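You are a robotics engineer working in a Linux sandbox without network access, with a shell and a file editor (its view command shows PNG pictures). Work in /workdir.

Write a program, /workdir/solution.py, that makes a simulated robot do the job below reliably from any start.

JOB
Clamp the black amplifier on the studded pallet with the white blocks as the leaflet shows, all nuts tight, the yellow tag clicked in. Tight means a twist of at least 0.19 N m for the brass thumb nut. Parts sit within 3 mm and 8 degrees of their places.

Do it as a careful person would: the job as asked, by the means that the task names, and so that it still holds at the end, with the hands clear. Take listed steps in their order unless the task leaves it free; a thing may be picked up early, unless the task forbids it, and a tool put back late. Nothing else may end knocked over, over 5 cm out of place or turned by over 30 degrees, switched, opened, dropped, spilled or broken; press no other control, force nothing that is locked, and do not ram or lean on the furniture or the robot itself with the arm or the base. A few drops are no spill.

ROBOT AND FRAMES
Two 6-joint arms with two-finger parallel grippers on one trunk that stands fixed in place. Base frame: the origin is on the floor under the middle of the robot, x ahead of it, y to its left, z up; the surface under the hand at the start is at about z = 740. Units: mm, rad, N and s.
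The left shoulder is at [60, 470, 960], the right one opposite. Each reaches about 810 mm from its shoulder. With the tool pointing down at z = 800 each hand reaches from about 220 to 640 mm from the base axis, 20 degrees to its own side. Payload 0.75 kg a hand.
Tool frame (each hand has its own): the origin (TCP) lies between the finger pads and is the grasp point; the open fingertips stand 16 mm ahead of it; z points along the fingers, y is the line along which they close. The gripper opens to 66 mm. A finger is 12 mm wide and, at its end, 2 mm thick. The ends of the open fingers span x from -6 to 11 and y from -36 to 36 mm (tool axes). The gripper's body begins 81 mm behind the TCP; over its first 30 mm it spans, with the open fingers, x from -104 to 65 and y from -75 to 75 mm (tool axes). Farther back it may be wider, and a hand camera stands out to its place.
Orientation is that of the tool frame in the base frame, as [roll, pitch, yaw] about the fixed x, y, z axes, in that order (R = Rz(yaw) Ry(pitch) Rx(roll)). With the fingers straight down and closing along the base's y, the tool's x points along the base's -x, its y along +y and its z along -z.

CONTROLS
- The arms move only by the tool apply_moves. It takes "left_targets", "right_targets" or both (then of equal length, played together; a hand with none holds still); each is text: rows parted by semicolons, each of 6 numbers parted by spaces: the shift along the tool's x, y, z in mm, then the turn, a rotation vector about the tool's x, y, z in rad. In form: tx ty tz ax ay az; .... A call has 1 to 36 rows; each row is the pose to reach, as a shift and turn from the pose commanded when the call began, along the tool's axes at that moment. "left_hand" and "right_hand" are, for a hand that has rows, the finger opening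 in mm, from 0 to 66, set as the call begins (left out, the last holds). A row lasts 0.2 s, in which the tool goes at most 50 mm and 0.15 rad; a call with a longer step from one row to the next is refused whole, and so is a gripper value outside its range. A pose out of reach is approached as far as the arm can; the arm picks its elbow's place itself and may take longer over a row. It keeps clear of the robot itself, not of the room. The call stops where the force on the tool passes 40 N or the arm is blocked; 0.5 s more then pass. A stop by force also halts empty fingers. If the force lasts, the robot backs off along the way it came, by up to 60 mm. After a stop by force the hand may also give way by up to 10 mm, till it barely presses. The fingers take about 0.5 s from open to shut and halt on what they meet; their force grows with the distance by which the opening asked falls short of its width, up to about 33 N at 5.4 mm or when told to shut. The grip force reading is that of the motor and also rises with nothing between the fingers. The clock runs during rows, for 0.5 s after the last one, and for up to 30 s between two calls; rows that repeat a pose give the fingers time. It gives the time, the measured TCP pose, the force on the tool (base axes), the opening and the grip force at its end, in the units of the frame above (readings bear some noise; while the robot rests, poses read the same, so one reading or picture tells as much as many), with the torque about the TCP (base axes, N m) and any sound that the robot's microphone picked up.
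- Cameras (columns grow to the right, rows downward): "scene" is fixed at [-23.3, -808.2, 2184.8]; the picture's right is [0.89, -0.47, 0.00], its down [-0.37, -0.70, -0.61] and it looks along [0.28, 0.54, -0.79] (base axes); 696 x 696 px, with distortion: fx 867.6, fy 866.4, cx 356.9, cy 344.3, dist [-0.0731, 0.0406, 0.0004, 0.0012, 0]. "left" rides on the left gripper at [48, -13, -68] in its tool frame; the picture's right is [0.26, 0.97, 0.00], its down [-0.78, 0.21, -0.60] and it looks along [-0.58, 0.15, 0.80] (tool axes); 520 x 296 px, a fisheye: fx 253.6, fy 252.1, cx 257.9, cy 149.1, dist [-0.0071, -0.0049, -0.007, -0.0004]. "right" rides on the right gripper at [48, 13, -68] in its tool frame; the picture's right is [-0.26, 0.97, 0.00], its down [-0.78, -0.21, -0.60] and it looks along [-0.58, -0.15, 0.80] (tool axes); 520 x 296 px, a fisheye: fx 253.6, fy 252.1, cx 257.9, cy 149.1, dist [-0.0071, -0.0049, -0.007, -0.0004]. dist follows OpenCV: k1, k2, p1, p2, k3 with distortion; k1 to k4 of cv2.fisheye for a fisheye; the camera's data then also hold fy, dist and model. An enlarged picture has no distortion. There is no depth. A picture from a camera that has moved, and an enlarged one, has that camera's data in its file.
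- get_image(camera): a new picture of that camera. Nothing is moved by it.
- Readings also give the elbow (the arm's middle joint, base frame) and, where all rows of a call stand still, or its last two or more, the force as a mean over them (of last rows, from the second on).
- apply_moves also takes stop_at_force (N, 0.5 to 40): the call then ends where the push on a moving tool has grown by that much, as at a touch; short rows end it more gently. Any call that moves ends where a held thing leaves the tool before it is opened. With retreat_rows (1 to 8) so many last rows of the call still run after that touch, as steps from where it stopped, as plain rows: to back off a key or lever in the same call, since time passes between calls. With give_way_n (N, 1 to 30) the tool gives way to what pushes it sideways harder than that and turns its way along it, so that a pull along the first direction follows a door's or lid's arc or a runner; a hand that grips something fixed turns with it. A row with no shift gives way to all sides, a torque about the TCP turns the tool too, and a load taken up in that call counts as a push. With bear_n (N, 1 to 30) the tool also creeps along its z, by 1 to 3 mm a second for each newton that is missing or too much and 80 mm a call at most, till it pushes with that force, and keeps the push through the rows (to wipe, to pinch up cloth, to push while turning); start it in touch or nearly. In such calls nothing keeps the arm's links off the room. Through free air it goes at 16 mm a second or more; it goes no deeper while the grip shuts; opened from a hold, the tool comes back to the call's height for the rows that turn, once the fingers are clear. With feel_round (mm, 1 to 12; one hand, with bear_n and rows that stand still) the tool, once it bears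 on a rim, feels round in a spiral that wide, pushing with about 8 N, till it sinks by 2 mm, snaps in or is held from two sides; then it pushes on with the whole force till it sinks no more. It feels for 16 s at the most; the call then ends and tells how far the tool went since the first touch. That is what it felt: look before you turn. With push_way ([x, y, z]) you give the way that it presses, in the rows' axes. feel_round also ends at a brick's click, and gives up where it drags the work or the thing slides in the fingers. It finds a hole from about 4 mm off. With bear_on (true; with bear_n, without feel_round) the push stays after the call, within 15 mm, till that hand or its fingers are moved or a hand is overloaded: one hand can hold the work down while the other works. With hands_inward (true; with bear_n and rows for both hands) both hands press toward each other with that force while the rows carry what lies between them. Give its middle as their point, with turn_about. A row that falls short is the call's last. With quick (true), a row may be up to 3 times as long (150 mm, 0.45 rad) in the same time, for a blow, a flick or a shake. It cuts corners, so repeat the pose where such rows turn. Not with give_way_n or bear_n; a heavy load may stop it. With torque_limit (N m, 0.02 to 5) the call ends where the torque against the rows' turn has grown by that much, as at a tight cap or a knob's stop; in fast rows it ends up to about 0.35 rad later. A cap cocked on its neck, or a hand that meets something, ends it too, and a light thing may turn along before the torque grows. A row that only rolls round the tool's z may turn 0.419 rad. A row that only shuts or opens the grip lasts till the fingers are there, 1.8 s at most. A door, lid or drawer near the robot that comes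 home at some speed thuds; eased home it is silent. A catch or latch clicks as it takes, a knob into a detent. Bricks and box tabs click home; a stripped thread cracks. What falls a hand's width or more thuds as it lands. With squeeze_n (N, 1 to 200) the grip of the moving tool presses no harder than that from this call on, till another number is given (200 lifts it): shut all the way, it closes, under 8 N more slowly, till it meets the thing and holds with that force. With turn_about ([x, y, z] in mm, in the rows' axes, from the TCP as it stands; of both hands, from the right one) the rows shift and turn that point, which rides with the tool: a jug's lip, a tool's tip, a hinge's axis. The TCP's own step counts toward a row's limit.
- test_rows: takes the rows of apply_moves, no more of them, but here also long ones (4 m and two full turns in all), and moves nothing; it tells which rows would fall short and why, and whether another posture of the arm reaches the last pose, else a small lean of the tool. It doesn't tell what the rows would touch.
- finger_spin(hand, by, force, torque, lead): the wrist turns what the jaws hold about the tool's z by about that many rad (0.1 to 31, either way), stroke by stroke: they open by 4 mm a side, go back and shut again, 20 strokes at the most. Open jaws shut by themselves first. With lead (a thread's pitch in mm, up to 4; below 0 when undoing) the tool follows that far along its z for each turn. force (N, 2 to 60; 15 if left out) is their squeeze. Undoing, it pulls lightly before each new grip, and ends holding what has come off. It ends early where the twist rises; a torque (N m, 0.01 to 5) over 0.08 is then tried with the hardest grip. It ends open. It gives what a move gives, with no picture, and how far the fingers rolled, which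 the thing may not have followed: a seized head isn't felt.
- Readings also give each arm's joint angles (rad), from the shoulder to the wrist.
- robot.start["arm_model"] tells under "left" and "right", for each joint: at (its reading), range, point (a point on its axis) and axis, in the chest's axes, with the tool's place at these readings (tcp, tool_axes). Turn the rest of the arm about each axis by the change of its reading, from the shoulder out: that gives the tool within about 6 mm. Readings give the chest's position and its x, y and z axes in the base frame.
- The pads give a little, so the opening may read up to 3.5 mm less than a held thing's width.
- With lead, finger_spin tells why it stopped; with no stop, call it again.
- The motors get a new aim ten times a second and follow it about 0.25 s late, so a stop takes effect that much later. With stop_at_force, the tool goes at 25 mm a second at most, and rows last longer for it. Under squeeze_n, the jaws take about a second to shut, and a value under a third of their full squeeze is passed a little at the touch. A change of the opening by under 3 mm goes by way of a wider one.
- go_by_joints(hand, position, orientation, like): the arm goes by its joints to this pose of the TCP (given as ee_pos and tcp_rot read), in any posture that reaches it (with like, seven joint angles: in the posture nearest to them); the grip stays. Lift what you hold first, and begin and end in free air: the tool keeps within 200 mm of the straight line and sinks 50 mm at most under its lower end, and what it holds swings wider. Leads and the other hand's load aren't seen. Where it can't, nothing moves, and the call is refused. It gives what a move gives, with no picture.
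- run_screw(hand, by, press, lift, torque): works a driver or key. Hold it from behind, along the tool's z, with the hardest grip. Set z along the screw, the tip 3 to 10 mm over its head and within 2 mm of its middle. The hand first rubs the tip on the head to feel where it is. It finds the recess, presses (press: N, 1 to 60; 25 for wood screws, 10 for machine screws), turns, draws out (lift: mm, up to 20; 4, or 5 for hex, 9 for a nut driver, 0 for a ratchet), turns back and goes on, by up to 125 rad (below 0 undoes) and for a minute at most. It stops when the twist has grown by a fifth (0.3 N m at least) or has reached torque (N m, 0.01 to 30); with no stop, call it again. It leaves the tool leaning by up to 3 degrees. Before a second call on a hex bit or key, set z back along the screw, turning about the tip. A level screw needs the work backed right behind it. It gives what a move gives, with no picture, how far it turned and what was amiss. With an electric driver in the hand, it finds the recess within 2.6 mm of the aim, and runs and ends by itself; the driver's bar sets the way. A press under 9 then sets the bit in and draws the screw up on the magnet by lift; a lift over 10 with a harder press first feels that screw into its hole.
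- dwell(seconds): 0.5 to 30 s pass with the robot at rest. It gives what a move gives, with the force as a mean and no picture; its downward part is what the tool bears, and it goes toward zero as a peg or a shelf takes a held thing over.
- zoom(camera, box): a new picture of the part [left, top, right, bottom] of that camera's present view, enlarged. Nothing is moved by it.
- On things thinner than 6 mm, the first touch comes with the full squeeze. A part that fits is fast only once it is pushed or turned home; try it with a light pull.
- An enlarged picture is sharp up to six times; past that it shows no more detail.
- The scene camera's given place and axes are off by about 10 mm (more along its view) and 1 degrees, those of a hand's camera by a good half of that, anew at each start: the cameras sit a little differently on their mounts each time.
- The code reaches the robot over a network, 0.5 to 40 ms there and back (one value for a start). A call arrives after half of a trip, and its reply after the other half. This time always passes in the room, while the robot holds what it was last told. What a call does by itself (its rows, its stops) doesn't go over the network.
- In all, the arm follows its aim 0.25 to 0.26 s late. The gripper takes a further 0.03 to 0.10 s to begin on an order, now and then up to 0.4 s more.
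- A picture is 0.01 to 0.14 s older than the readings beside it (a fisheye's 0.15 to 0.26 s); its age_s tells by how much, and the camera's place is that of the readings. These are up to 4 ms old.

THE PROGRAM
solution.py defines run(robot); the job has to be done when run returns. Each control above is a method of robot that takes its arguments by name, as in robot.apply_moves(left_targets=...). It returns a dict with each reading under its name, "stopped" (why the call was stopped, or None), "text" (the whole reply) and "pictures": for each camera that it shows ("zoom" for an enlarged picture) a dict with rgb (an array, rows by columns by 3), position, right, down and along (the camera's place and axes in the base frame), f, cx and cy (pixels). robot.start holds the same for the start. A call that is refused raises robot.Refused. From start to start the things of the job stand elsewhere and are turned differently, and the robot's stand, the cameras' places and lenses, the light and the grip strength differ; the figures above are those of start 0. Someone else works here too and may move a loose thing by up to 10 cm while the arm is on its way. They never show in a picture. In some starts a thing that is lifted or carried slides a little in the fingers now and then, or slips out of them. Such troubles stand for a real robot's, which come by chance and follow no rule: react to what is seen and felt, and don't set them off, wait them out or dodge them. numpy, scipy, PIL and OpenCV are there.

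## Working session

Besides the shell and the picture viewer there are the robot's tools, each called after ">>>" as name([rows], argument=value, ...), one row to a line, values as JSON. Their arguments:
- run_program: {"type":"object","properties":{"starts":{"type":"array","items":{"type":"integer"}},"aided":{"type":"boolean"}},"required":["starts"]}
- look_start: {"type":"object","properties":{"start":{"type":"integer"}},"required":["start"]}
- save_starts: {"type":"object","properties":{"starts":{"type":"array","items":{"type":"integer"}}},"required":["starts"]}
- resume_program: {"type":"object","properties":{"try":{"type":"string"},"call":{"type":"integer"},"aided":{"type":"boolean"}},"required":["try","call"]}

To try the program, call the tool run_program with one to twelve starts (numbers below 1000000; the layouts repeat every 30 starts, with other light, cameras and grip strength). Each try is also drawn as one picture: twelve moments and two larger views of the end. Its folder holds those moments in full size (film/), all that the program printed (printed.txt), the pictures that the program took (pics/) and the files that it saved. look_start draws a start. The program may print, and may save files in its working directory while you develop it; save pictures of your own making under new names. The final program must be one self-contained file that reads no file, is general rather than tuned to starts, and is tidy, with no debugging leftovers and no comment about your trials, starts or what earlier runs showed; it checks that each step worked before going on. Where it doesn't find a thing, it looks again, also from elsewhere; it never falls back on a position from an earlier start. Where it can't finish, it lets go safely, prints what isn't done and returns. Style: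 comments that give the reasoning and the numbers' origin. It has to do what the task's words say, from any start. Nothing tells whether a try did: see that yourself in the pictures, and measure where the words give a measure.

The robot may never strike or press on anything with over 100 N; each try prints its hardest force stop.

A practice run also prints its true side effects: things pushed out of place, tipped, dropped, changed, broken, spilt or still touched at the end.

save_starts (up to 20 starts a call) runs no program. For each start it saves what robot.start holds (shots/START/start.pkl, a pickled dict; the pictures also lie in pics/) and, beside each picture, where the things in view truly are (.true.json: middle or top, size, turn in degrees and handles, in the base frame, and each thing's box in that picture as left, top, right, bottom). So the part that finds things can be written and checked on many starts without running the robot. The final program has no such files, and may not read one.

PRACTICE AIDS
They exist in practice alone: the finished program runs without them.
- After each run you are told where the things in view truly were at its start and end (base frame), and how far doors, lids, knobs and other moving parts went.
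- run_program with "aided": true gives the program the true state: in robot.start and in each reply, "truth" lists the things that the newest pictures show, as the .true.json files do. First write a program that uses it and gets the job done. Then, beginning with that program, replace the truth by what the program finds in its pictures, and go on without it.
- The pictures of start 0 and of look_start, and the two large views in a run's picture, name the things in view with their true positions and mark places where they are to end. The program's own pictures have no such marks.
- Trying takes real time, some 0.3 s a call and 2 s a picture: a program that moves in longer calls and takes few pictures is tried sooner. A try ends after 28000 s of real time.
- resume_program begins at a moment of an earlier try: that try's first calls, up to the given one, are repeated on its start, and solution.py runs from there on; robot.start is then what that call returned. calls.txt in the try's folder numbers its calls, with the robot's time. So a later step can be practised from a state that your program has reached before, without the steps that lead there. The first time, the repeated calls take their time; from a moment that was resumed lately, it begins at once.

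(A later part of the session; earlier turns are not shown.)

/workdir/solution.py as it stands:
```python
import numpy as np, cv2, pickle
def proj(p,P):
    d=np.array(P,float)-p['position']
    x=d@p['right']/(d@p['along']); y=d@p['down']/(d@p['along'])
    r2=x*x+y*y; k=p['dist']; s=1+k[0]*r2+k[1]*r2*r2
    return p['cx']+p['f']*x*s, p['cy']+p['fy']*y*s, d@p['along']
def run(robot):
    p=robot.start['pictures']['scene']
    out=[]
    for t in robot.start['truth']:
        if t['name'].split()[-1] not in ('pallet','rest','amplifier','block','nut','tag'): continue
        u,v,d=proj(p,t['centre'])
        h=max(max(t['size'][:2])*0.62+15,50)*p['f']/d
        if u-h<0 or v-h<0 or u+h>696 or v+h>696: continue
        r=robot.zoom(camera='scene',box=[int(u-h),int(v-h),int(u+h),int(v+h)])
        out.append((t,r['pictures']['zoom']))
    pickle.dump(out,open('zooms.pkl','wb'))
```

View /workdir/dev/a.png

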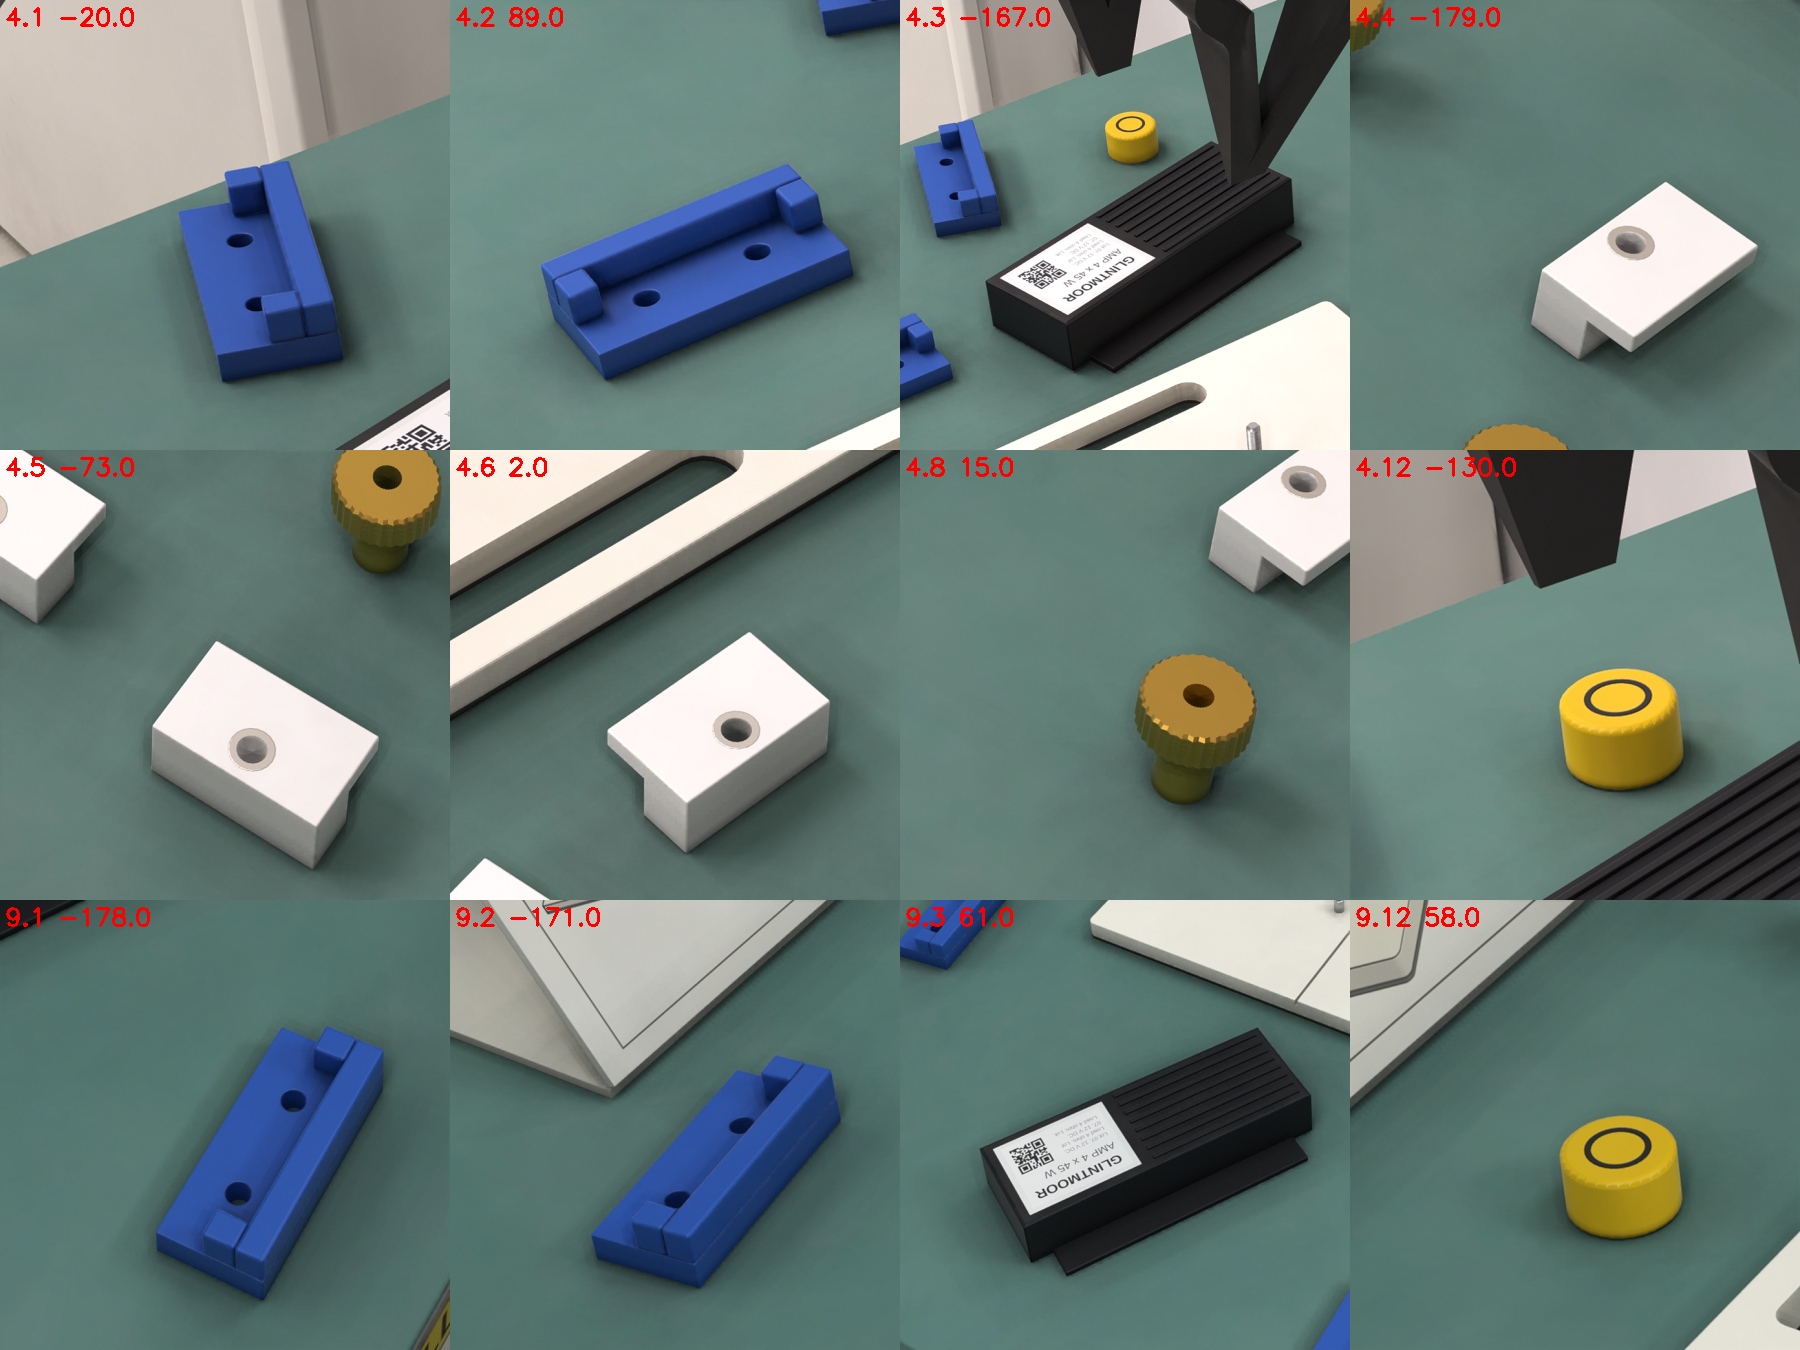

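View /workdir/runs/005_start4/film.png

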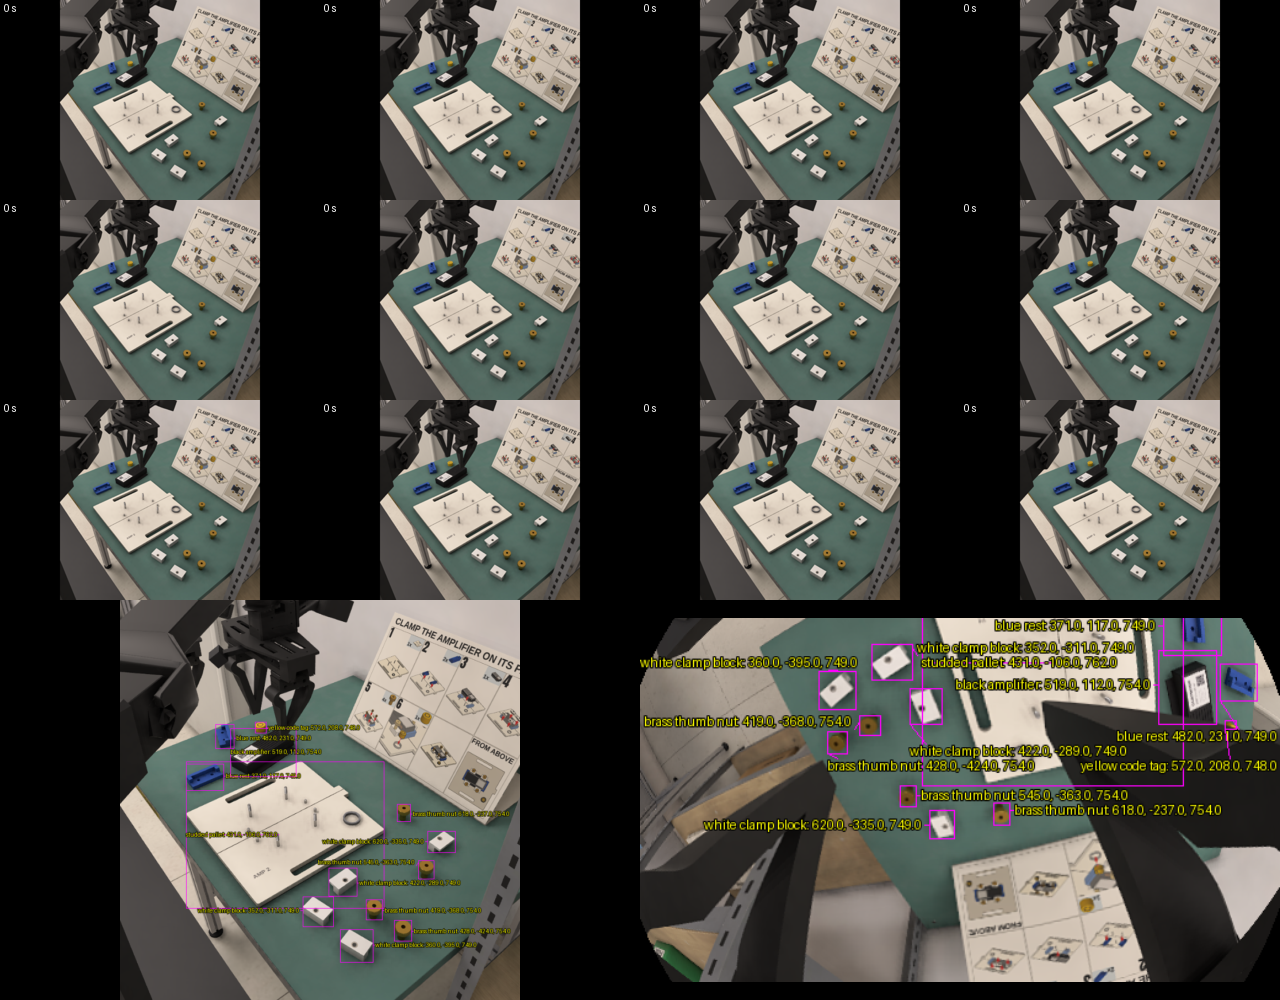

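```bash
cd /workdir; cat > dev/basic.py <<'E'
import numpy as np, cv2, pickle, time
from scipy.spatial.transform import Rotation as Rot
def RZ(a): return Rot.from_euler('z',a).as_matrix()
def down(yaw=0.,lean=0.):
    return RZ(yaw)@np.diag([-1.,1,-1])@Rot.from_euler('y',lean).as_matrix()
class Arm:
    def __init__(s,robot,name):
        s.robot=robot; s.name=name; s.upd(robot.start); s.cp=s.p.copy(); s.cR=s.R.copy()
    def upd(s,r):
        s.r=r; s.p=np.array(r[s.name+'_ee_pos']); s.R=Rot.from_euler('xyz',r[s.name+'_tcp_rot']).as_matrix(); s.q=np.array(r[s.name+'_joint angles'])
    def go(s,p,R=None,step=30,hold=1,hand=None,**kw):
        p=np.array(p,float)
        if R is None: R=s.cR
        t=s.cR.T@(p-s.cp); w=Rot.from_matrix(s.cR.T@R).as_rotvec()
        n=max(1,int(np.ceil(max(np.linalg.norm(t)/step,np.linalg.norm(w)/0.14))))
        rows=[np.r_[t,w]*(i+1)/n for i in range(n)]+[np.r_[t,w]]*hold
        a={s.name+'_targets':';'.join(' '.join('%.4f'%x for x in r) for r in rows)}
        if hand is not None: a[s.name+'_hand']=hand
        r=s.robot.apply_moves(**a,**kw)
        s.cp=p; s.cR=R; s.upd(r)
        print(s.name,'cmd',p.round(1),'err',(s.p-p).round(1),np.degrees(Rot.from_matrix(s.R@R.T).as_rotvec()).round(2),'F',r[s.name+'_wrist_force'],r[s.name+'_ft_torque'],r['stopped'],r['clock'])
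        return r
E
cat dev/basic.py > solution.py; cat >> solution.py <<'E'
def run(robot):
    out=[]
    L=Arm(robot,'left'); R=Arm(robot,'right')
    def snap(cam,box,tag):
        r=robot.zoom(camera=cam,box=box) if box else robot.get_image(camera=cam)
        p=r['pictures']['zoom' if box else cam]
        out.append(dict(tag=tag,cam=cam,pic={k:p[k] for k in p},L=(L.p,L.R,L.q),R=(R.p,R.R,R.q),truth=r.get('truth')))
    r=L.go([330,330,1000],down())
    print(r.keys()); print(r['text']); print(r.get('pictures',{}).keys())
    R.go([330,-330,1000],down())
    snap('scene',None,'s')
    R.go([370,-80,900],down())
    snap('right',None,'a'); snap('right',[130,10,410,290],'a')
    R.go([370,-80,850],down())
    snap('right',None,'b'); snap('right',[130,10,410,290],'b')
    for d in (1,1,1,1,1,1,-1,-1,-1,-1,-1,-1,-1,-1):
        R.go(R.cp+[d,0,0])
    for d in (1,1,1,1,1,1,-1,-1,-1,-1,-1,-1,-1,-1):
        R.go(R.cp+[0,0,d])
    for d in (1,1,1,1,1,1,-1,-1,-1,-1,-1,-1,-1,-1):
        R.go(R.cp+[0,d,0])
    R.go([370,-80,850],down(),hand=25,hold=4)
    snap('right',None,'c'); snap('right',[130,10,410,290],'c')
    R.go([370,-80,850],down(),hand=0,hold=4)
    snap('right',None,'d'); snap('right',[130,10,410,290],'d')
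    print(robot.test_rows(right_targets='-100 0 0 0 0 0; -200 0 0 0 0 0;-300 0 0 0 0 0')['text'])
    pickle.dump(out,open('shots.pkl','wb'))
E
```

```text
(no output)
```

>>> run_program(starts=[3], aided=true)

```text
start 3: the program ran to its end; ended at 50 s after 58 calls; force stops 0; side effects: none; picture: runs/006_start3/film.png
truly, at the start (base frame, mm): studded pallet middle [360.0, -116.0, 762.0], turned -90.0 degrees; blue rest middle [309.0, 214.0, 749.0], turned 138.0 degrees; blue rest middle [303.0, 105.0, 749.0], turned -133.0 degrees; black amplifier middle [449.0, 144.0, 754.0], turned -170.0 degrees; white clamp block middle [488.0, -316.0, 749.0], turned 122.0 degrees; white clamp block middle [423.0, -363.0, 749.0], turned -137.0 degrees; white clamp block middle [569.0, -333.0, 749.0], turned 156.0 degrees; white clamp block middle [477.0, -443.0, 749.0], turned 160.0 degrees; brass thumb nut middle [320.0, -353.0, 754.0], turned -149.0 degrees; brass thumb nut middle [269.0, -327.0, 754.0], turned -96.0 degrees; brass thumb nut middle [578.0, -230.0, 754.0], turned 57.0 degrees; brass thumb nut middle [546.0, -134.0, 754.0], turned -128.0 degrees; yellow code tag middle [610.0, -132.0, 748.0], turned 7.0 degrees; box of nitrile gloves middle [621.0, -670.0, 1064.0], turned -90.0 degrees
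truly, at the end (base frame, mm): studded pallet middle [360.0, -116.0, 762.0], turned -90.0 degrees; blue rest middle [309.0, 214.0, 749.0], turned 138.0 degrees; blue rest middle [303.0, 105.0, 749.0], turned -133.0 degrees; black amplifier middle [449.0, 144.0, 754.0], turned -170.0 degrees; white clamp block middle [423.0, -363.0, 749.0], turned -137.0 degrees; white clamp block middle [477.0, -443.0, 749.0], turned 160.0 degrees; brass thumb nut middle [320.0, -353.0, 754.0], turned -149.0 degrees; brass thumb nut middle [269.0, -327.0, 754.0], turned -96.0 degrees; brass thumb nut middle [578.0, -230.0, 754.0], turned 57.0 degrees; brass thumb nut middle [546.0, -134.0, 754.0], turned -128.0 degrees; yellow code tag middle [610.0, -132.0, 748.0], turned 7.0 degrees; leaflet middle [761.0, -92.0, 873.0], turned -91.0 degrees
 -80. 851.] err [ 3.3 -2.7 -5.5] [-0.84  0.   -0.09] F [2.2, 2.7, 0.0] [-0.06, 0.05, 0.03] None 31.3
right cmd [368. -80. 850.] err [ 3.4 -2.4 -4.5] [-0.84 -0.11 -0.09] F [1.8, 3.0, 0.0] [-0.07, 0.05, 0.0] None 32.2
right cmd [368. -80. 849.] err [ 3.5 -2.3 -4.5] [-0.72 -0.11 -0.09] F [2.7, 4.0, -0.7] [-0.06, 0.07, 0.04] None 33.1
right cmd [368. -80. 848.] err [ 3.6 -2.2 -3.5] [-0.72 -0.11 -0.09] F [1.9, 1.5, -0.7] [-0.02, 0.07, 0.01] None 34.0
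right cmd [368. -79. 848.] err [ 3.5 -3.2 -3.6] [-0.72 -0.11 -0.09] F [1.6, -0.2, -0.4] [0.0, 0.01, 0.05] None 34.9
right cmd [368. -78. 848.] err [ 3.5 -4.2 -3.6] [-0.72 -0.11 -0.09] F [-0.1, -0.8, 0.3] [0.07, -0.01, 0.06] None 35.9
right cmd [368. -77. 848.] err [ 3.2 -4.8 -3.5] [-0.72 -0.17 -0.09] F [-1.7, -2.4, 0.1] [0.02, 0.0, 0.08] None 36.8
right cmd [368. -76. 848.] err [ 2.2 -5.2 -3. ] [-0.72 -0.17 -0.09] F [-4.4, -4.7, 0.3] [0.03, -0.03, 0.08] None 37.7
right cmd [368. -75. 848.] err [ 3.1 -4.9 -3.2] [-0.72 -0.11 -0.09] F [-3.5, -4.9, -0.4] [0.05, -0.02, 0.04] None 38.6
right cmd [368. -74. 848.] err [ 2.6 -5.4 -2.9] [-0.72 -0.11 -0.09] F [-3.4, -6.2, 0.1] [0.07, 0.0, 0.06] None 39.5
right cmd [368. -75. 848.] err [ 2.5 -4.4 -2.9] [-0.72 -0.11 -0.09] F [-2.0, -3.0, -0.2] [0.01, 0.0, 0.06] None 40.4
right cmd [368. -76. 848.] err [ 2.5 -3.3 -2.8] [-0.72 -0.11 -0.09] F [-1.2, -1.7, -0.7] [-0.01, 0.05, 0.01] None 41.4
right cmd [368. -77. 848.] err [ 2.8 -1.9 -2.9] [-0.61 -0.17 -0.09] F [1.7, 2.0, 1.3] [-0.03, 0.06, -0.06] None 42.3
right cmd [368. -78. 848.] err [ 2.8 -1.  -3. ] [-0.61 -0.17 -0.09] F [1.7, 1.0, 1.3] [-0.04, 0.04, -0.03] None 43.2
right cmd [368. -79. 848.] err [ 1.9 -0.8 -4.1] [-0.72 -0.11 -0.09] F [3.2, 3.2, -0.2] [-0.03, 0.05, -0.05] None 44.1
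right cmd [368. -80. 848.] err [ 1.7 -0.4 -4.8] [-0.78 -0.11 -0.09] F [2.2, 2.7, -0.2] [-0.05, 0.05, -0.03] None 45.0
right cmd [368. -81. 848.] err [ 1.6  0.5 -5.2] [-0.78 -0.11 -0.09] F [2.6, 3.5, 0.6] [-0.03, 0.03, -0.05] None 46.0
right cmd [368. -82. 848.] err [ 0.1 -0.2 -7.8] [-1.01  0.11 -0.03] F [2.9, 5.8, -0.4] [0.01, 0.05, -0.03] None 46.9
right cmd [370. -80. 850.] err [-1.5 -2.4 -7.7] [-1.24  0.29  0.09] F [-2.2, -2.6, -1.4] [0.03, -0.06, -0.06] None 48.4
right cmd [370. -80. 850.] err [-1.3 -2.  -5.9] [-1.24  0.29  0.09] F [-2.6, -2.5, -1.3] [0.03, 0.0, -0.04] None 50.2
right hand would fall short: row 2, 3 (row 2: joint 2 at its end (1 is at the shoulder); short by 59.0 mm and 0.0 rad; no clear posture reaches the last pose from here)
```

```bash
cd /workdir; cat runs/006_start3/printed.txt; ls runs/006_start3/pics | wc -l
```

```text
left cmd [ 330.  330. 1000.] err [-2.7 -0.6 -2.1] [-0.61  0.4  -0.03] F [3.7, -1.9, -0.7] [0.06, 0.06, 0.05] None 3.0
dict_keys(['stopped', 'text', 'clock', 'left_ee_pos', 'left_tcp_rot', 'left_wrist_force', 'left_ft_torque', 'left_gripper_width', 'left_grasp_force', 'left_joint angles', 'left_elbow', 'right_ee_pos', 'right_tcp_rot', 'right_wrist_force', 'right_ft_torque', 'right_gripper_width', 'right_grasp_force', 'right_joint angles', 'right_elbow', "left joints allow a turn about the tool's z of", 'chest position', 'chest axes', 'truth', 'pictures'])
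clock: 3.0
left_ee_pos: [327.3, 329.4, 997.9]
left_tcp_rot: [-3.131, -0.007, 3.141]
left_wrist_force: [3.7, -1.9, -0.7]
left_ft_torque: [0.06, 0.06, 0.05]
left_gripper_width: 66.0
left_grasp_force: 0.0
left_joint angles: [0.476, -0.161, 0.0, 1.962, 0.012, 1.346, 0.473]
left_elbow: [68.7, 465.1, 1267.3]
right_ee_pos: [357.8, -384.6, 1035.5]
right_tcp_rot: [-3.136, -0.017, 3.14]
right_wrist_force: [0.1, 0.6, -0.2]
right_ft_torque: [0.0, -0.07, -0.01]
right_gripper_width: 66.1
right_grasp_force: 0.1
right_joint angles: [0.279, -0.147, 0.0, 1.819, 0.0, 1.489, 0.281]
right_elbow: [74.6, -467.7, 1266.2]
left joints allow a turn about the tool's z of: [3.491, -2.443]
chest position: [0.1, 0.0, 959.8]
chest axes: [[1.0, 0.0, 0.0], [0.0, 1.0, 0.0], [0.0, 0.0, 1.0]]
dict_keys([])
right cmd [ 330. -330. 1000.] err [ 2.5 -0.5 -1.4] [-0.09  0.11 -0.09] F [3.2, 0.9, 1.2] [-0.03, 0.06, 0.01] None 4.3
right cmd [370. -80. 900.] err [ 2.1 -3.7 -1.3] [-0.61 -0.12  0.09] F [-4.2, -5.7, -0.5] [0.05, -0.03, 0.05] None 7.1
right cmd [370. -80. 850.] err [ 4.1 -0.8  3.4] [ 0.03 -0.57  0.09] F [0.7, 0.5, 1.0] [0.0, 0.05, 0.04] None 8.2
right cmd [371. -80. 850.] err [ 2.8 -1.3  2. ] [-0.09 -0.52  0.09] F [-0.5, -0.9, 1.4] [-0.02, -0.02, 0.04] None 9.2
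right cmd [372. -80. 850.] err [ 1.1 -2.1  0.1] [-0.43 -0.29  0.09] F [-2.6, -3.6, 0.7] [0.09, -0.01, -0.03] None 10.1
right cmd [373. -80. 850.] err [-0.1 -2.6 -0.8] [-0.61 -0.17  0.15] F [-4.7, -5.2, -0.6] [0.07, -0.04, -0.01] None 11.1
right cmd [374. -80. 850.] err [-1.  -2.4 -2. ] [-0.61 -0.12  0.15] F [-4.7, -5.1, 0.8] [0.05, 0.03, 0.01] None 12.0
right cmd [375. -80. 850.] err [-1.8 -2.3 -1.9] [-0.61 -0.12  0.15] F [-4.5, -4.3, -0.9] [0.05, -0.01, -0.03] None 12.9
right cmd [376. -80. 850.] err [-1.8 -1.9 -2. ] [-0.61 -0.12  0.15] F [-4.0, -5.8, 1.2] [0.07, 0.0, -0.05] None 13.8
right cmd [375. -80. 850.] err [-0.7 -1.8 -2. ] [-0.61 -0.17  0.15] F [-2.4, -2.0, 0.8] [-0.01, 0.05, -0.04] None 14.7
right cmd [374. -80. 850.] err [ 0.5 -1.6 -2. ] [-0.61 -0.17  0.15] F [0.1, -0.8, 1.2] [-0.04, 0.03, -0.03] None 15.7
right cmd [373. -80. 850.] err [ 1.6 -0.9 -2.1] [-0.49 -0.29  0.15] F [-0.3, 1.3, 0.8] [-0.04, 0.01, -0.04] None 16.6
right cmd [372. -80. 850.] err [ 2.6 -0.9 -2.2] [-0.49 -0.29  0.15] F [0.6, 1.5, 0.9] [-0.03, 0.06, 0.05] None 17.5
right cmd [371. -80. 850.] err [ 3.4 -1.1 -2.5] [-0.49 -0.17  0.15] F [2.6, 2.7, 0.7] [0.0, 0.03, -0.01] None 18.4
right cmd [370. -80. 850.] err [ 3.8 -1.8 -3.8] [-0.61 -0.17  0.03] F [3.0, 1.9, -0.1] [-0.02, 0.07, 0.06] None 19.3
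right cmd [369. -80. 850.] err [ 4.3 -2.1 -4.5] [-0.72 -0.11 -0.09] F [2.4, 4.1, 0.5] [-0.04, 0.06, 0.04] None 20.2
right cmd [368. -80. 850.] err [ 4.8 -2.7 -5.2] [-0.78 -0.11 -0.09] F [3.7, 3.9, 0.2] [-0.06, 0.07, 0.02] None 21.2
right cmd [368. -80. 851.] err [ 4.5 -2.6 -6.3] [-0.78 -0.11 -0.09] F [2.1, 2.1, -0.1] [0.05, 0.01, 0.07] None 22.1
right cmd [368. -80. 852.] err [ 4.4 -2.7 -7.3] [-0.78  0.   -0.09] F [3.1, 3.9, -0.7] [0.1, -0.02, 0.03] None 23.0
right cmd [368. -80. 853.] err [ 4.  -3.1 -8.1] [-0.89  0.12 -0.09] F [3.4, 3.1, -0.9] [-0.01, 0.0, 0.06] None 23.9
right cmd [368. -80. 854.] err [ 3.1 -3.6 -8.9] [-1.12  0.23 -0.09] F [2.2, 3.1, -2.1] [0.07, -0.01, 0.04] None 24.8
right cmd [368. -80. 855.] err [ 3.  -3.6 -9.8] [-1.12  0.23 -0.09] F [2.8, 2.0, -1.5] [0.03, -0.03, 0.07] None 25.8
right cmd [368. -80. 856.] err [  2.8  -3.8 -10.6] [-1.24  0.29 -0.09] F [2.5, 2.8, -2.7] [0.06, -0.01, 0.06] None 26.7
right cmd [368. -80. 855.] err [ 2.7 -3.8 -9.5] [-1.24  0.29 -0.09] F [3.1, 3.3, -2.0] [0.05, 0.0, 0.05] None 27.6
right cmd [368. -80. 854.] err [ 2.6 -3.8 -8.4] [-1.24  0.23 -0.09] F [1.3, 1.2, -1.8] [0.02, 0.0, 0.03] None 28.5
right cmd [368. -80. 853.] err [ 3.  -3.3 -7.5] [-1.12  0.23 -0.09] F [1.0, 1.1, -1.5] [-0.02, 0.08, 0.01] None 29.4
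right cmd [368. -80. 852.] err [ 3.2 -2.9 -6.5] [-0.89  0.   -0.09] F [2.9, 2.8, -0.6] [-0.04, 0.1, 0.04] None 30.4
right cmd [368. -80. 851.] err [ 3.3 -2.7 -5.5] [-0.84  0.   -0.09] F [2.2, 2.7, 0.0] [-0.06, 0.05, 0.03] None 31.3
right cmd [368. -80. 850.] err [ 3.4 -2.4 -4.5] [-0.84 -0.11 -0.09] F [1.8, 3.0, 0.0] [-0.07, 0.05, 0.0] None 32.2
right cmd [368. -80. 849.] err [ 3.5 -2.3 -4.5] [-0.72 -0.11 -0.09] F [2.7, 4.0, -0.7] [-0.06, 0.07, 0.04] None 33.1
right cmd [368. -80. 848.] err [ 3.6 -2.2 -3.5] [-0.72 -0.11 -0.09] F [1.9, 1.5, -0.7] [-0.02, 0.07, 0.01] None 34.0
right cmd [368. -79. 848.] err [ 3.5 -3.2 -3.6] [-0.72 -0.11 -0.09] F [1.6, -0.2, -0.4] [0.0, 0.01, 0.05] None 34.9
right cmd [368. -78. 848.] err [ 3.5 -4.2 -3.6] [-0.72 -0.11 -0.09] F [-0.1, -0.8, 0.3] [0.07, -0.01, 0.06] None 35.9
right cmd [368. -77. 848.] err [ 3.2 -4.8 -3.5] [-0.72 -0.17 -0.09] F [-1.7, -2.4, 0.1] [0.02, 0.0, 0.08] None 36.8
right cmd [368. -76. 848.] err [ 2.2 -5.2 -3. ] [-0.72 -0.17 -0.09] F [-4.4, -4.7, 0.3] [0.03, -0.03, 0.08] None 37.7
right cmd [368. -75. 848.] err [ 3.1 -4.9 -3.2] [-0.72 -0.11 -0.09] F [-3.5, -4.9, -0.4] [0.05, -0.02, 0.04] None 38.6
right cmd [368. -74. 848.] err [ 2.6 -5.4 -2.9] [-0.72 -0.11 -0.09] F [-3.4, -6.2, 0.1] [0.07, 0.0, 0.06] None 39.5
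right cmd [368. -75. 848.] err [ 2.5 -4.4 -2.9] [-0.72 -0.11 -0.09] F [-2.0, -3.0, -0.2] [0.01, 0.0, 0.06] None 40.4
right cmd [368. -76. 848.] err [ 2.5 -3.3 -2.8] [-0.72 -0.11 -0.09] F [-1.2, -1.7, -0.7] [-0.01, 0.05, 0.01] None 41.4
right cmd [368. -77. 848.] err [ 2.8 -1.9 -2.9] [-0.61 -0.17 -0.09] F [1.7, 2.0, 1.3] [-0.03, 0.06, -0.06] None 42.3
right cmd [368. -78. 848.] err [ 2.8 -1.  -3. ] [-0.61 -0.17 -0.09] F [1.7, 1.0, 1.3] [-0.04, 0.04, -0.03] None 43.2
right cmd [368. -79. 848.] err [ 1.9 -0.8 -4.1] [-0.72 -0.11 -0.09] F [3.2, 3.2, -0.2] [-0.03, 0.05, -0.05] None 44.1
right cmd [368. -80. 848.] err [ 1.7 -0.4 -4.8] [-0.78 -0.11 -0.09] F [2.2, 2.7, -0.2] [-0.05, 0.05, -0.03] None 45.0
right cmd [368. -81. 848.] err [ 1.6  0.5 -5.2] [-0.78 -0.11 -0.09] F [2.6, 3.5, 0.6] [-0.03, 0.03, -0.05] None 46.0
right cmd [368. -82. 848.] err [ 0.1 -0.2 -7.8] [-1.01  0.11 -0.03] F [2.9, 5.8, -0.4] [0.01, 0.05, -0.03] None 46.9
right cmd [370. -80. 850.] err [-1.5 -2.4 -7.7] [-1.24  0.29  0.09] F [-2.2, -2.6, -1.4] [0.03, -0.06, -0.06] None 48.4
right cmd [370. -80. 850.] err [-1.3 -2.  -5.9] [-1.24  0.29  0.09] F [-2.6, -2.5, -1.3] [0.03, 0.0, -0.04] None 50.2
right hand would fall short: row 2, 3 (row 2: joint 2 at its end (1 is at the shoulder); short by 59.0 mm and 0.0 rad; no clear posture reaches the last pose from here)
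24
```

```bash
cd /workdir; python3 - <<'E'
import cv2,glob,numpy as np,pickle
o=pickle.load(open(f'runs/006_start3/shots.pkl','rb'))
ims=[]
for i in (1,3,5,7):
    ims.append(np.vstack([o[i]['pic']['rgb'],o[i+1]['pic']['rgb']])[:,:,::-1])
    print({k:v for k,v in o[i+1]['pic'].items() if k!='rgb'})
cv2.imwrite('dev/a.png',np.hstack(ims))
E
```

```text
{'position': array([325. , -69.8, 965.6]), 'right': array([ 0.2529,  0.9674, -0.0102]), 'down': array([ 0.7756, -0.1965,  0.5999]), 'along': array([ 0.5783, -0.1596, -0.8   ]), 'f': 353.4, 'cx': 231.2, 'cy': 257.6, 'age_s': 0.196}
{'position': array([326.3, -67.8, 919.9]), 'right': array([0.2517, 0.9678, 0.0021]), 'down': array([ 0.7708, -0.2018,  0.6043]), 'along': array([ 0.5853, -0.1504, -0.7967]), 'f': 353.4, 'cx': 231.2, 'cy': 257.6, 'age_s': 0.194}
{'position': array([321.7, -68. , 909.7]), 'right': array([ 0.2526,  0.9673, -0.0222]), 'down': array([ 0.7798, -0.19  ,  0.5965]), 'along': array([ 0.5728, -0.168 , -0.8023]), 'f': 353.4, 'cx': 231.2, 'cy': 257.6, 'age_s': 0.181}
{'position': array([322.3, -67.6, 911.4]), 'right': array([ 0.2519,  0.9675, -0.0226]), 'down': array([ 0.7802, -0.1892,  0.5962]), 'along': array([ 0.5725, -0.1678, -0.8025]), 'f': 353.4, 'cx': 231.2, 'cy': 257.6, 'age_s': 0.197}
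```

View /workdir/dev/a.png

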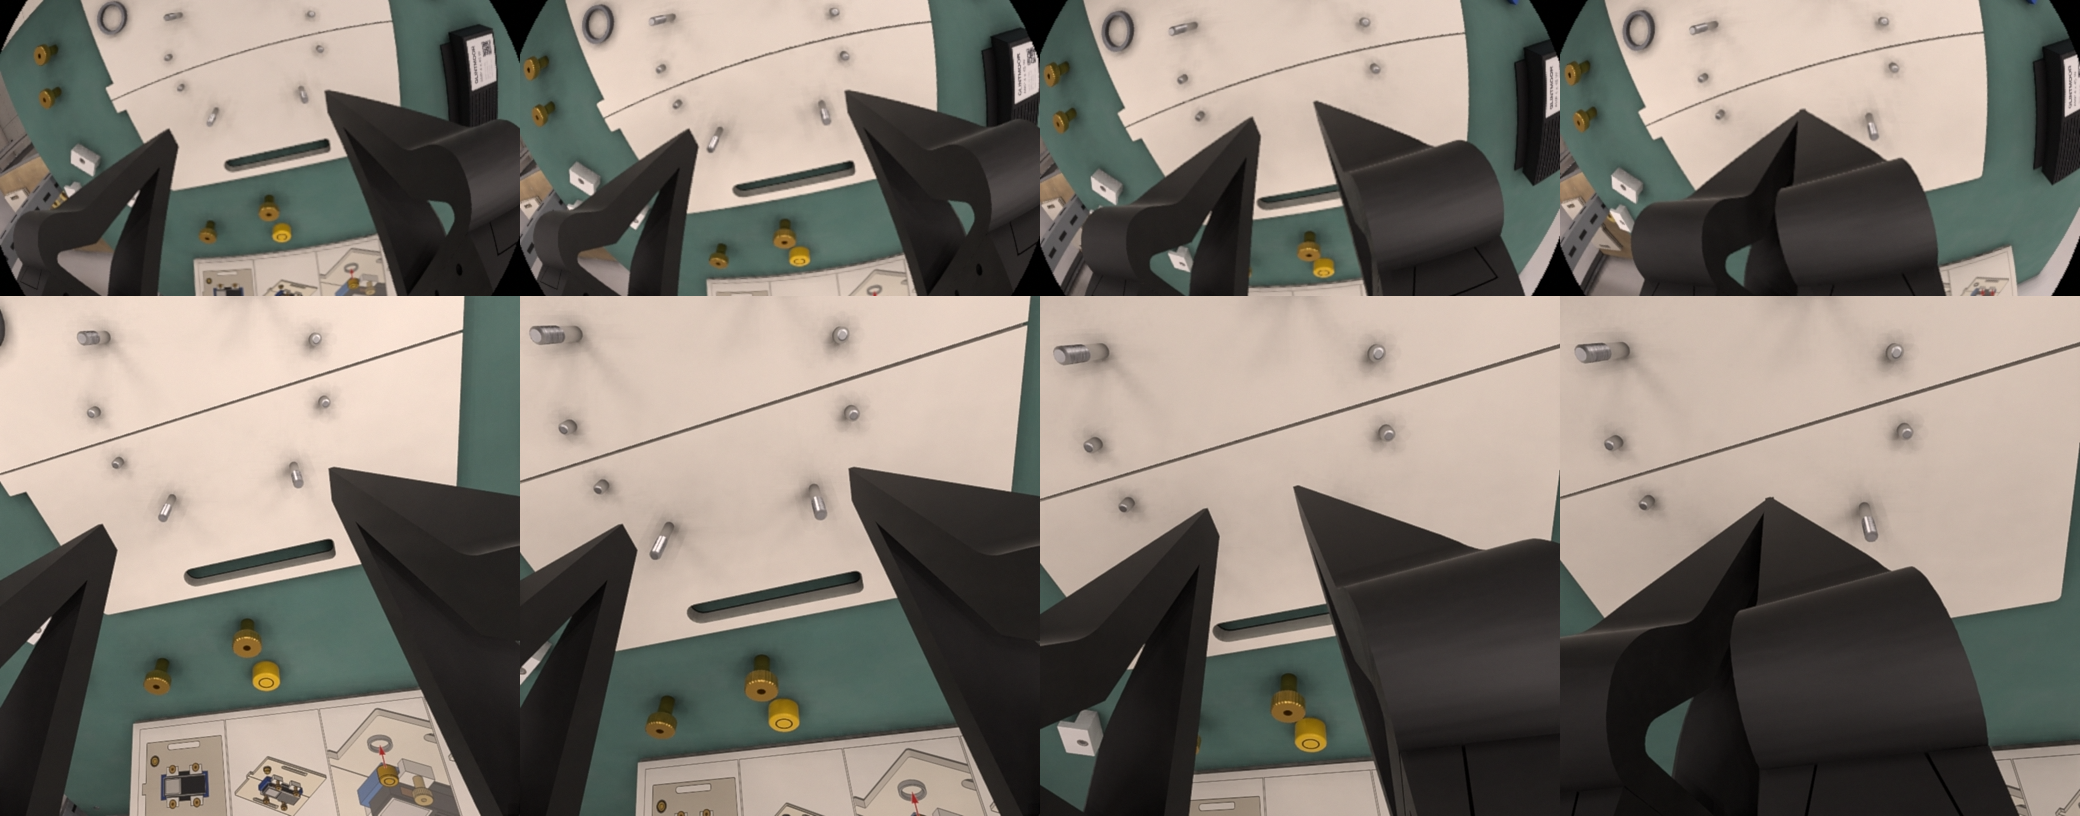

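```bash
cd /workdir; cat dev/basic.py > solution.py; cat >> solution.py <<'E'
def run(robot):
    out=[]
    L=Arm(robot,'left'); R=Arm(robot,'right')
    def snap(cam,box,tag):
        r=robot.zoom(camera=cam,box=box) if box else robot.get_image(camera=cam)
        p=r['pictures']['zoom' if box else cam]
        out.append(dict(tag=tag,cam=cam,pic={k:p[k] for k in p},L=(L.p,L.R,L.q),R=(R.p,R.R,R.q),truth=r.get('truth')))
        return p
    def proj(p,P):
        d=np.array(P,float)-p['position']
        x=d@p['right']/(d@p['along']); y=d@p['down']/(d@p['along'])
        r2=x*x+y*y; k=p['dist']; s=1+k[0]*r2+k[1]*r2*r2
        return p['cx']+p['f']*x*s, p['cy']+p['fy']*y*s, d@p['along']
    T=robot.start['truth']
    pal=[t for t in T if 'pallet' in t['name']][0]
    Rp=RZ(np.radians(pal['yaw'])); pp=np.array(pal['centre'])-Rp@[7,0,0]; pp[2]=752
    L.go([250,470,1050],down()); R.go([250,-330,1050],down())
    p=robot.start['pictures']['scene']
    for loc,h in [((0,0,0),200),((0,0,0),110),((50,40,10),55),((50,-40,10),55),((-50,40,10),55),((-50,-40,10),55),((105,-80,0),55),((120,0,0),55)]:
        u,v,d=proj(p,pp+Rp@loc); h=h*p['f']/d
        snap('scene',[int(u-h),int(v-h),int(u+h),int(v+h)],'pallet')
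    for t in T:
        k=t['name'].split()[-1]
        if k not in ('rest','amplifier','block','nut','tag'): continue
        u,v,d=proj(p,t['centre'])
        h=max(max(t['size'][:2])*0.62+15,55)*p['f']/d
        if u-h<0 or v-h<0 or u+h>696 or v+h>696: continue
        snap('scene',[int(u-h),int(v-h),int(u+h),int(v+h)],k); out[-1]['thing']=t
    pickle.dump(dict(out=out,truth=T),open('shots.pkl','wb'))
E
```

```text
(no output)
```

>>> run_program(starts=[24,20,18], aided=true)

```text
start 24: the program ran to its end; ended at 7 s after 22 calls; force stops 0; side effects: none; picture: runs/007_start24/film.png
truly, at the start (base frame, mm): studded pallet middle [398.0, 23.0, 762.0], turned -90.0 degrees; blue rest middle [280.0, 226.0, 749.0], turned 5.0 degrees; blue rest middle [588.0, 283.0, 749.0], turned -23.0 degrees; black amplifier middle [434.0, 283.0, 754.0], turned 74.0 degrees; white clamp block middle [422.0, -185.0, 749.0], turned -97.0 degrees; white clamp block middle [271.0, -301.0, 749.0], turned -136.0 degrees; white clamp block middle [632.0, -313.0, 749.0], turned -118.0 degrees; white clamp block middle [585.0, -199.0, 749.0], turned 133.0 degrees; brass thumb nut middle [437.0, -248.0, 754.0], turned 104.0 degrees; brass thumb nut middle [490.0, -234.0, 754.0], turned -110.0 degrees; brass thumb nut middle [497.0, -291.0, 754.0], turned -117.0 degrees; brass thumb nut middle [390.0, -317.0, 754.0], turned 1.0 degrees; yellow code tag middle [619.0, -55.0, 748.0], turned -112.0 degrees; box of nitrile gloves middle [621.0, -570.0, 1064.0], turned -90.0 degrees
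truly, at the end (base frame, mm): studded pallet middle [398.0, 23.0, 762.0], turned -90.0 degrees; blue rest middle [280.0, 226.0, 749.0], turned 5.0 degrees; blue rest middle [588.0, 283.0, 749.0], turned -23.0 degrees; black amplifier middle [434.0, 283.0, 754.0], turned 74.0 degrees; white clamp block middle [422.0, -185.0, 749.0], turned -97.0 degrees; white clamp block middle [271.0, -301.0, 749.0], turned -136.0 degrees; white clamp block middle [632.0, -313.0, 749.0], turned -118.0 degrees; white clamp block middle [585.0, -199.0, 749.0], turned 133.0 degrees; brass thumb nut middle [437.0, -248.0, 754.0], turned 104.0 degrees; brass thumb nut middle [490.0, -234.0, 754.0], turned -110.0 degrees; brass thumb nut middle [497.0, -291.0, 754.0], turned -117.0 degrees; brass thumb nut middle [390.0, -317.0, 754.0], turned 1.0 degrees; yellow code tag middle [619.0, -55.0, 748.0], turned -112.0 degrees; box of nitrile gloves middle [621.0, -570.0, 1064.0], turned -90.0 degrees
left cmd [ 250.  470. 1050.] err [ 1.6 -1.1 -1.5] [-0.89 -0.29 -0.09] F [3.0, -1.0, 1.2] [0.02, -0.09, 0.06] None 3.5
right cmd [ 250. -330. 1050.] err [ 2.2 -0.2  1.4] [ 0.09 -0.52 -0.26] F [3.8, 1.6, 2.3] [0.08, -0.02, 0.07] None 5.7

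start 20: the program ran to its end; ended at 6 s after 22 calls; force stops 0; side effects: none; picture: runs/007_start20/film.png
truly, at the start (base frame, mm): studded pallet middle [414.0, -3.0, 762.0], turned -86.0 degrees; blue rest middle [405.0, 239.0, 749.0], turned -112.0 degrees; blue rest middle [307.0, 249.0, 749.0], turned 27.0 degrees; black amplifier middle [572.0, 313.0, 754.0], turned -61.0 degrees; white clamp block middle [416.0, -209.0, 749.0], turned 153.0 degrees; white clamp block middle [484.0, -308.0, 749.0], turned 32.0 degrees; white clamp block middle [594.0, -205.0, 749.0], turned 23.0 degrees; white clamp block middle [363.0, -288.0, 749.0], turned 35.0 degrees; brass thumb nut middle [479.0, -238.0, 754.0], turned -36.0 degrees; brass thumb nut middle [307.0, -271.0, 754.0], turned -156.0 degrees; brass thumb nut middle [614.0, -131.0, 754.0], turned -42.0 degrees; brass thumb nut middle [621.0, -333.0, 754.0], turned 17.0 degrees; yellow code tag middle [357.0, 342.0, 748.0], turned -56.0 degrees
truly, at the end (base frame, mm): studded pallet middle [414.0, -3.0, 762.0], turned -86.0 degrees; blue rest middle [405.0, 239.0, 749.0], turned -112.0 degrees; blue rest middle [307.0, 249.0, 749.0], turned 27.0 degrees; black amplifier middle [572.0, 313.0, 754.0], turned -61.0 degrees; white clamp block middle [416.0, -209.0, 749.0], turned 153.0 degrees; white clamp block middle [484.0, -308.0, 749.0], turned 32.0 degrees; white clamp block middle [594.0, -205.0, 749.0], turned 23.0 degrees; white clamp block middle [363.0, -288.0, 749.0], turned 35.0 degrees; brass thumb nut middle [479.0, -238.0, 754.0], turned -36.0 degrees; brass thumb nut middle [307.0, -271.0, 754.0], turned -156.0 degrees; brass thumb nut middle [614.0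, -131.0, 754.0], turned -42.0 degrees; brass thumb nut middle [621.0, -333.0, 754.0], turned 17.0 degrees; yellow code tag middle [357.0, 342.0, 748.0], turned -56.0 degrees
left cmd [ 250.  470. 1050.] err [ 1.5 -1.2 -1.6] [-0.72 -0.4  -0.21] F [3.2, -0.5, 1.5] [0.06, -0.05, 0.04] None 3.1
right cmd [ 250. -330. 1050.] err [0.  1.9 0.3] [ 0.38 -0.17 -0.09] F [2.1, 2.6, 1.0] [-0.04, -0.05, -0.09] None 5.5

start 18: the program ran to its end; ended at 6 s after 22 calls; force stops 0; side effects: none; picture: runs/007_start18/film.png
truly, at the start (base frame, mm): studded pallet middle [368.0, 83.0, 762.0], turned -89.0 degrees; blue rest middle [397.0, 336.0, 749.0], turned 164.0 degrees; blue rest middle [287.0, 362.0, 749.0], turned 7.0 degrees; black amplifier middle [529.0, 382.0, 754.0], turned 156.0 degrees; white clamp block middle [600.0, -108.0, 749.0], turned -5.0 degrees; white clamp block middle [547.0, -248.0, 749.0], turned -143.0 degrees; white clamp block middle [389.0, -108.0, 749.0], turned -95.0 degrees; white clamp block middle [313.0, -170.0, 749.0], turned 124.0 degrees; brass thumb nut middle [480.0, -146.0, 754.0], turned -54.0 degrees; brass thumb nut middle [365.0, -231.0, 754.0], turned -94.0 degrees; brass thumb nut middle [537.0, -171.0, 754.0], turned 146.0 degrees; brass thumb nut middle [621.0, -185.0, 754.0], turned -40.0 degrees; yellow code tag middle [549.0, 203.0, 748.0], turned 88.0 degrees
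truly, at the end (base frame, mm): studded pallet middle [368.0, 83.0, 762.0], turned -89.0 degrees; blue rest middle [397.0, 336.0, 749.0], turned 164.0 degrees; blue rest middle [287.0, 362.0, 749.0], turned 7.0 degrees; black amplifier middle [529.0, 382.0, 754.0], turned 156.0 degrees; white clamp block middle [547.0, -248.0, 749.0], turned -143.0 degrees; white clamp block middle [389.0, -108.0, 749.0], turned -95.0 degrees; white clamp block middle [313.0, -170.0, 749.0], turned 124.0 degrees; brass thumb nut middle [480.0, -146.0, 754.0], turned -54.0 degrees; brass thumb nut middle [365.0, -231.0, 754.0], turned -94.0 degrees; brass thumb nut middle [537.0, -171.0, 754.0], turned 146.0 degrees; yellow code tag middle [549.0, 203.0, 748.0], turned 88.0 degrees; box of nitrile gloves middle [621.0, -470.0, 1064.0], turned -90.0 degrees
left cmd [ 250.  470. 1050.] err [ 1.1 -0.5  0.4] [-0.49  0.11 -0.03] F [2.3, -1.2, 1.4] [0.06, -0.05, 0.07] None 2.4
right cmd [ 250. -330. 1050.] err [0.1 2.3 1.5] [ 0.49 -0.23 -0.09] F [1.9, 2.2, 2.2] [0.05, -0.03, -0.07] None 4.9
```

```bash
cd /workdir; python3 - <<'E'
import cv2,glob,numpy as np,pickle
a=pickle.load(open(f'runs/007_start24/shots.pkl','rb'))['out']
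b=pickle.load(open(f'runs/007_start20/shots.pkl','rb'))['out']
ims=[a[0],a[1],b[3],b[6]]
ims=[i['pic']['rgb'][:,:,::-1] for i in ims]
cv2.imwrite('dev/a.png',np.vstack([np.hstack(ims[:2]),np.hstack(ims[2:])]))
E
```

```text
(no output)
```

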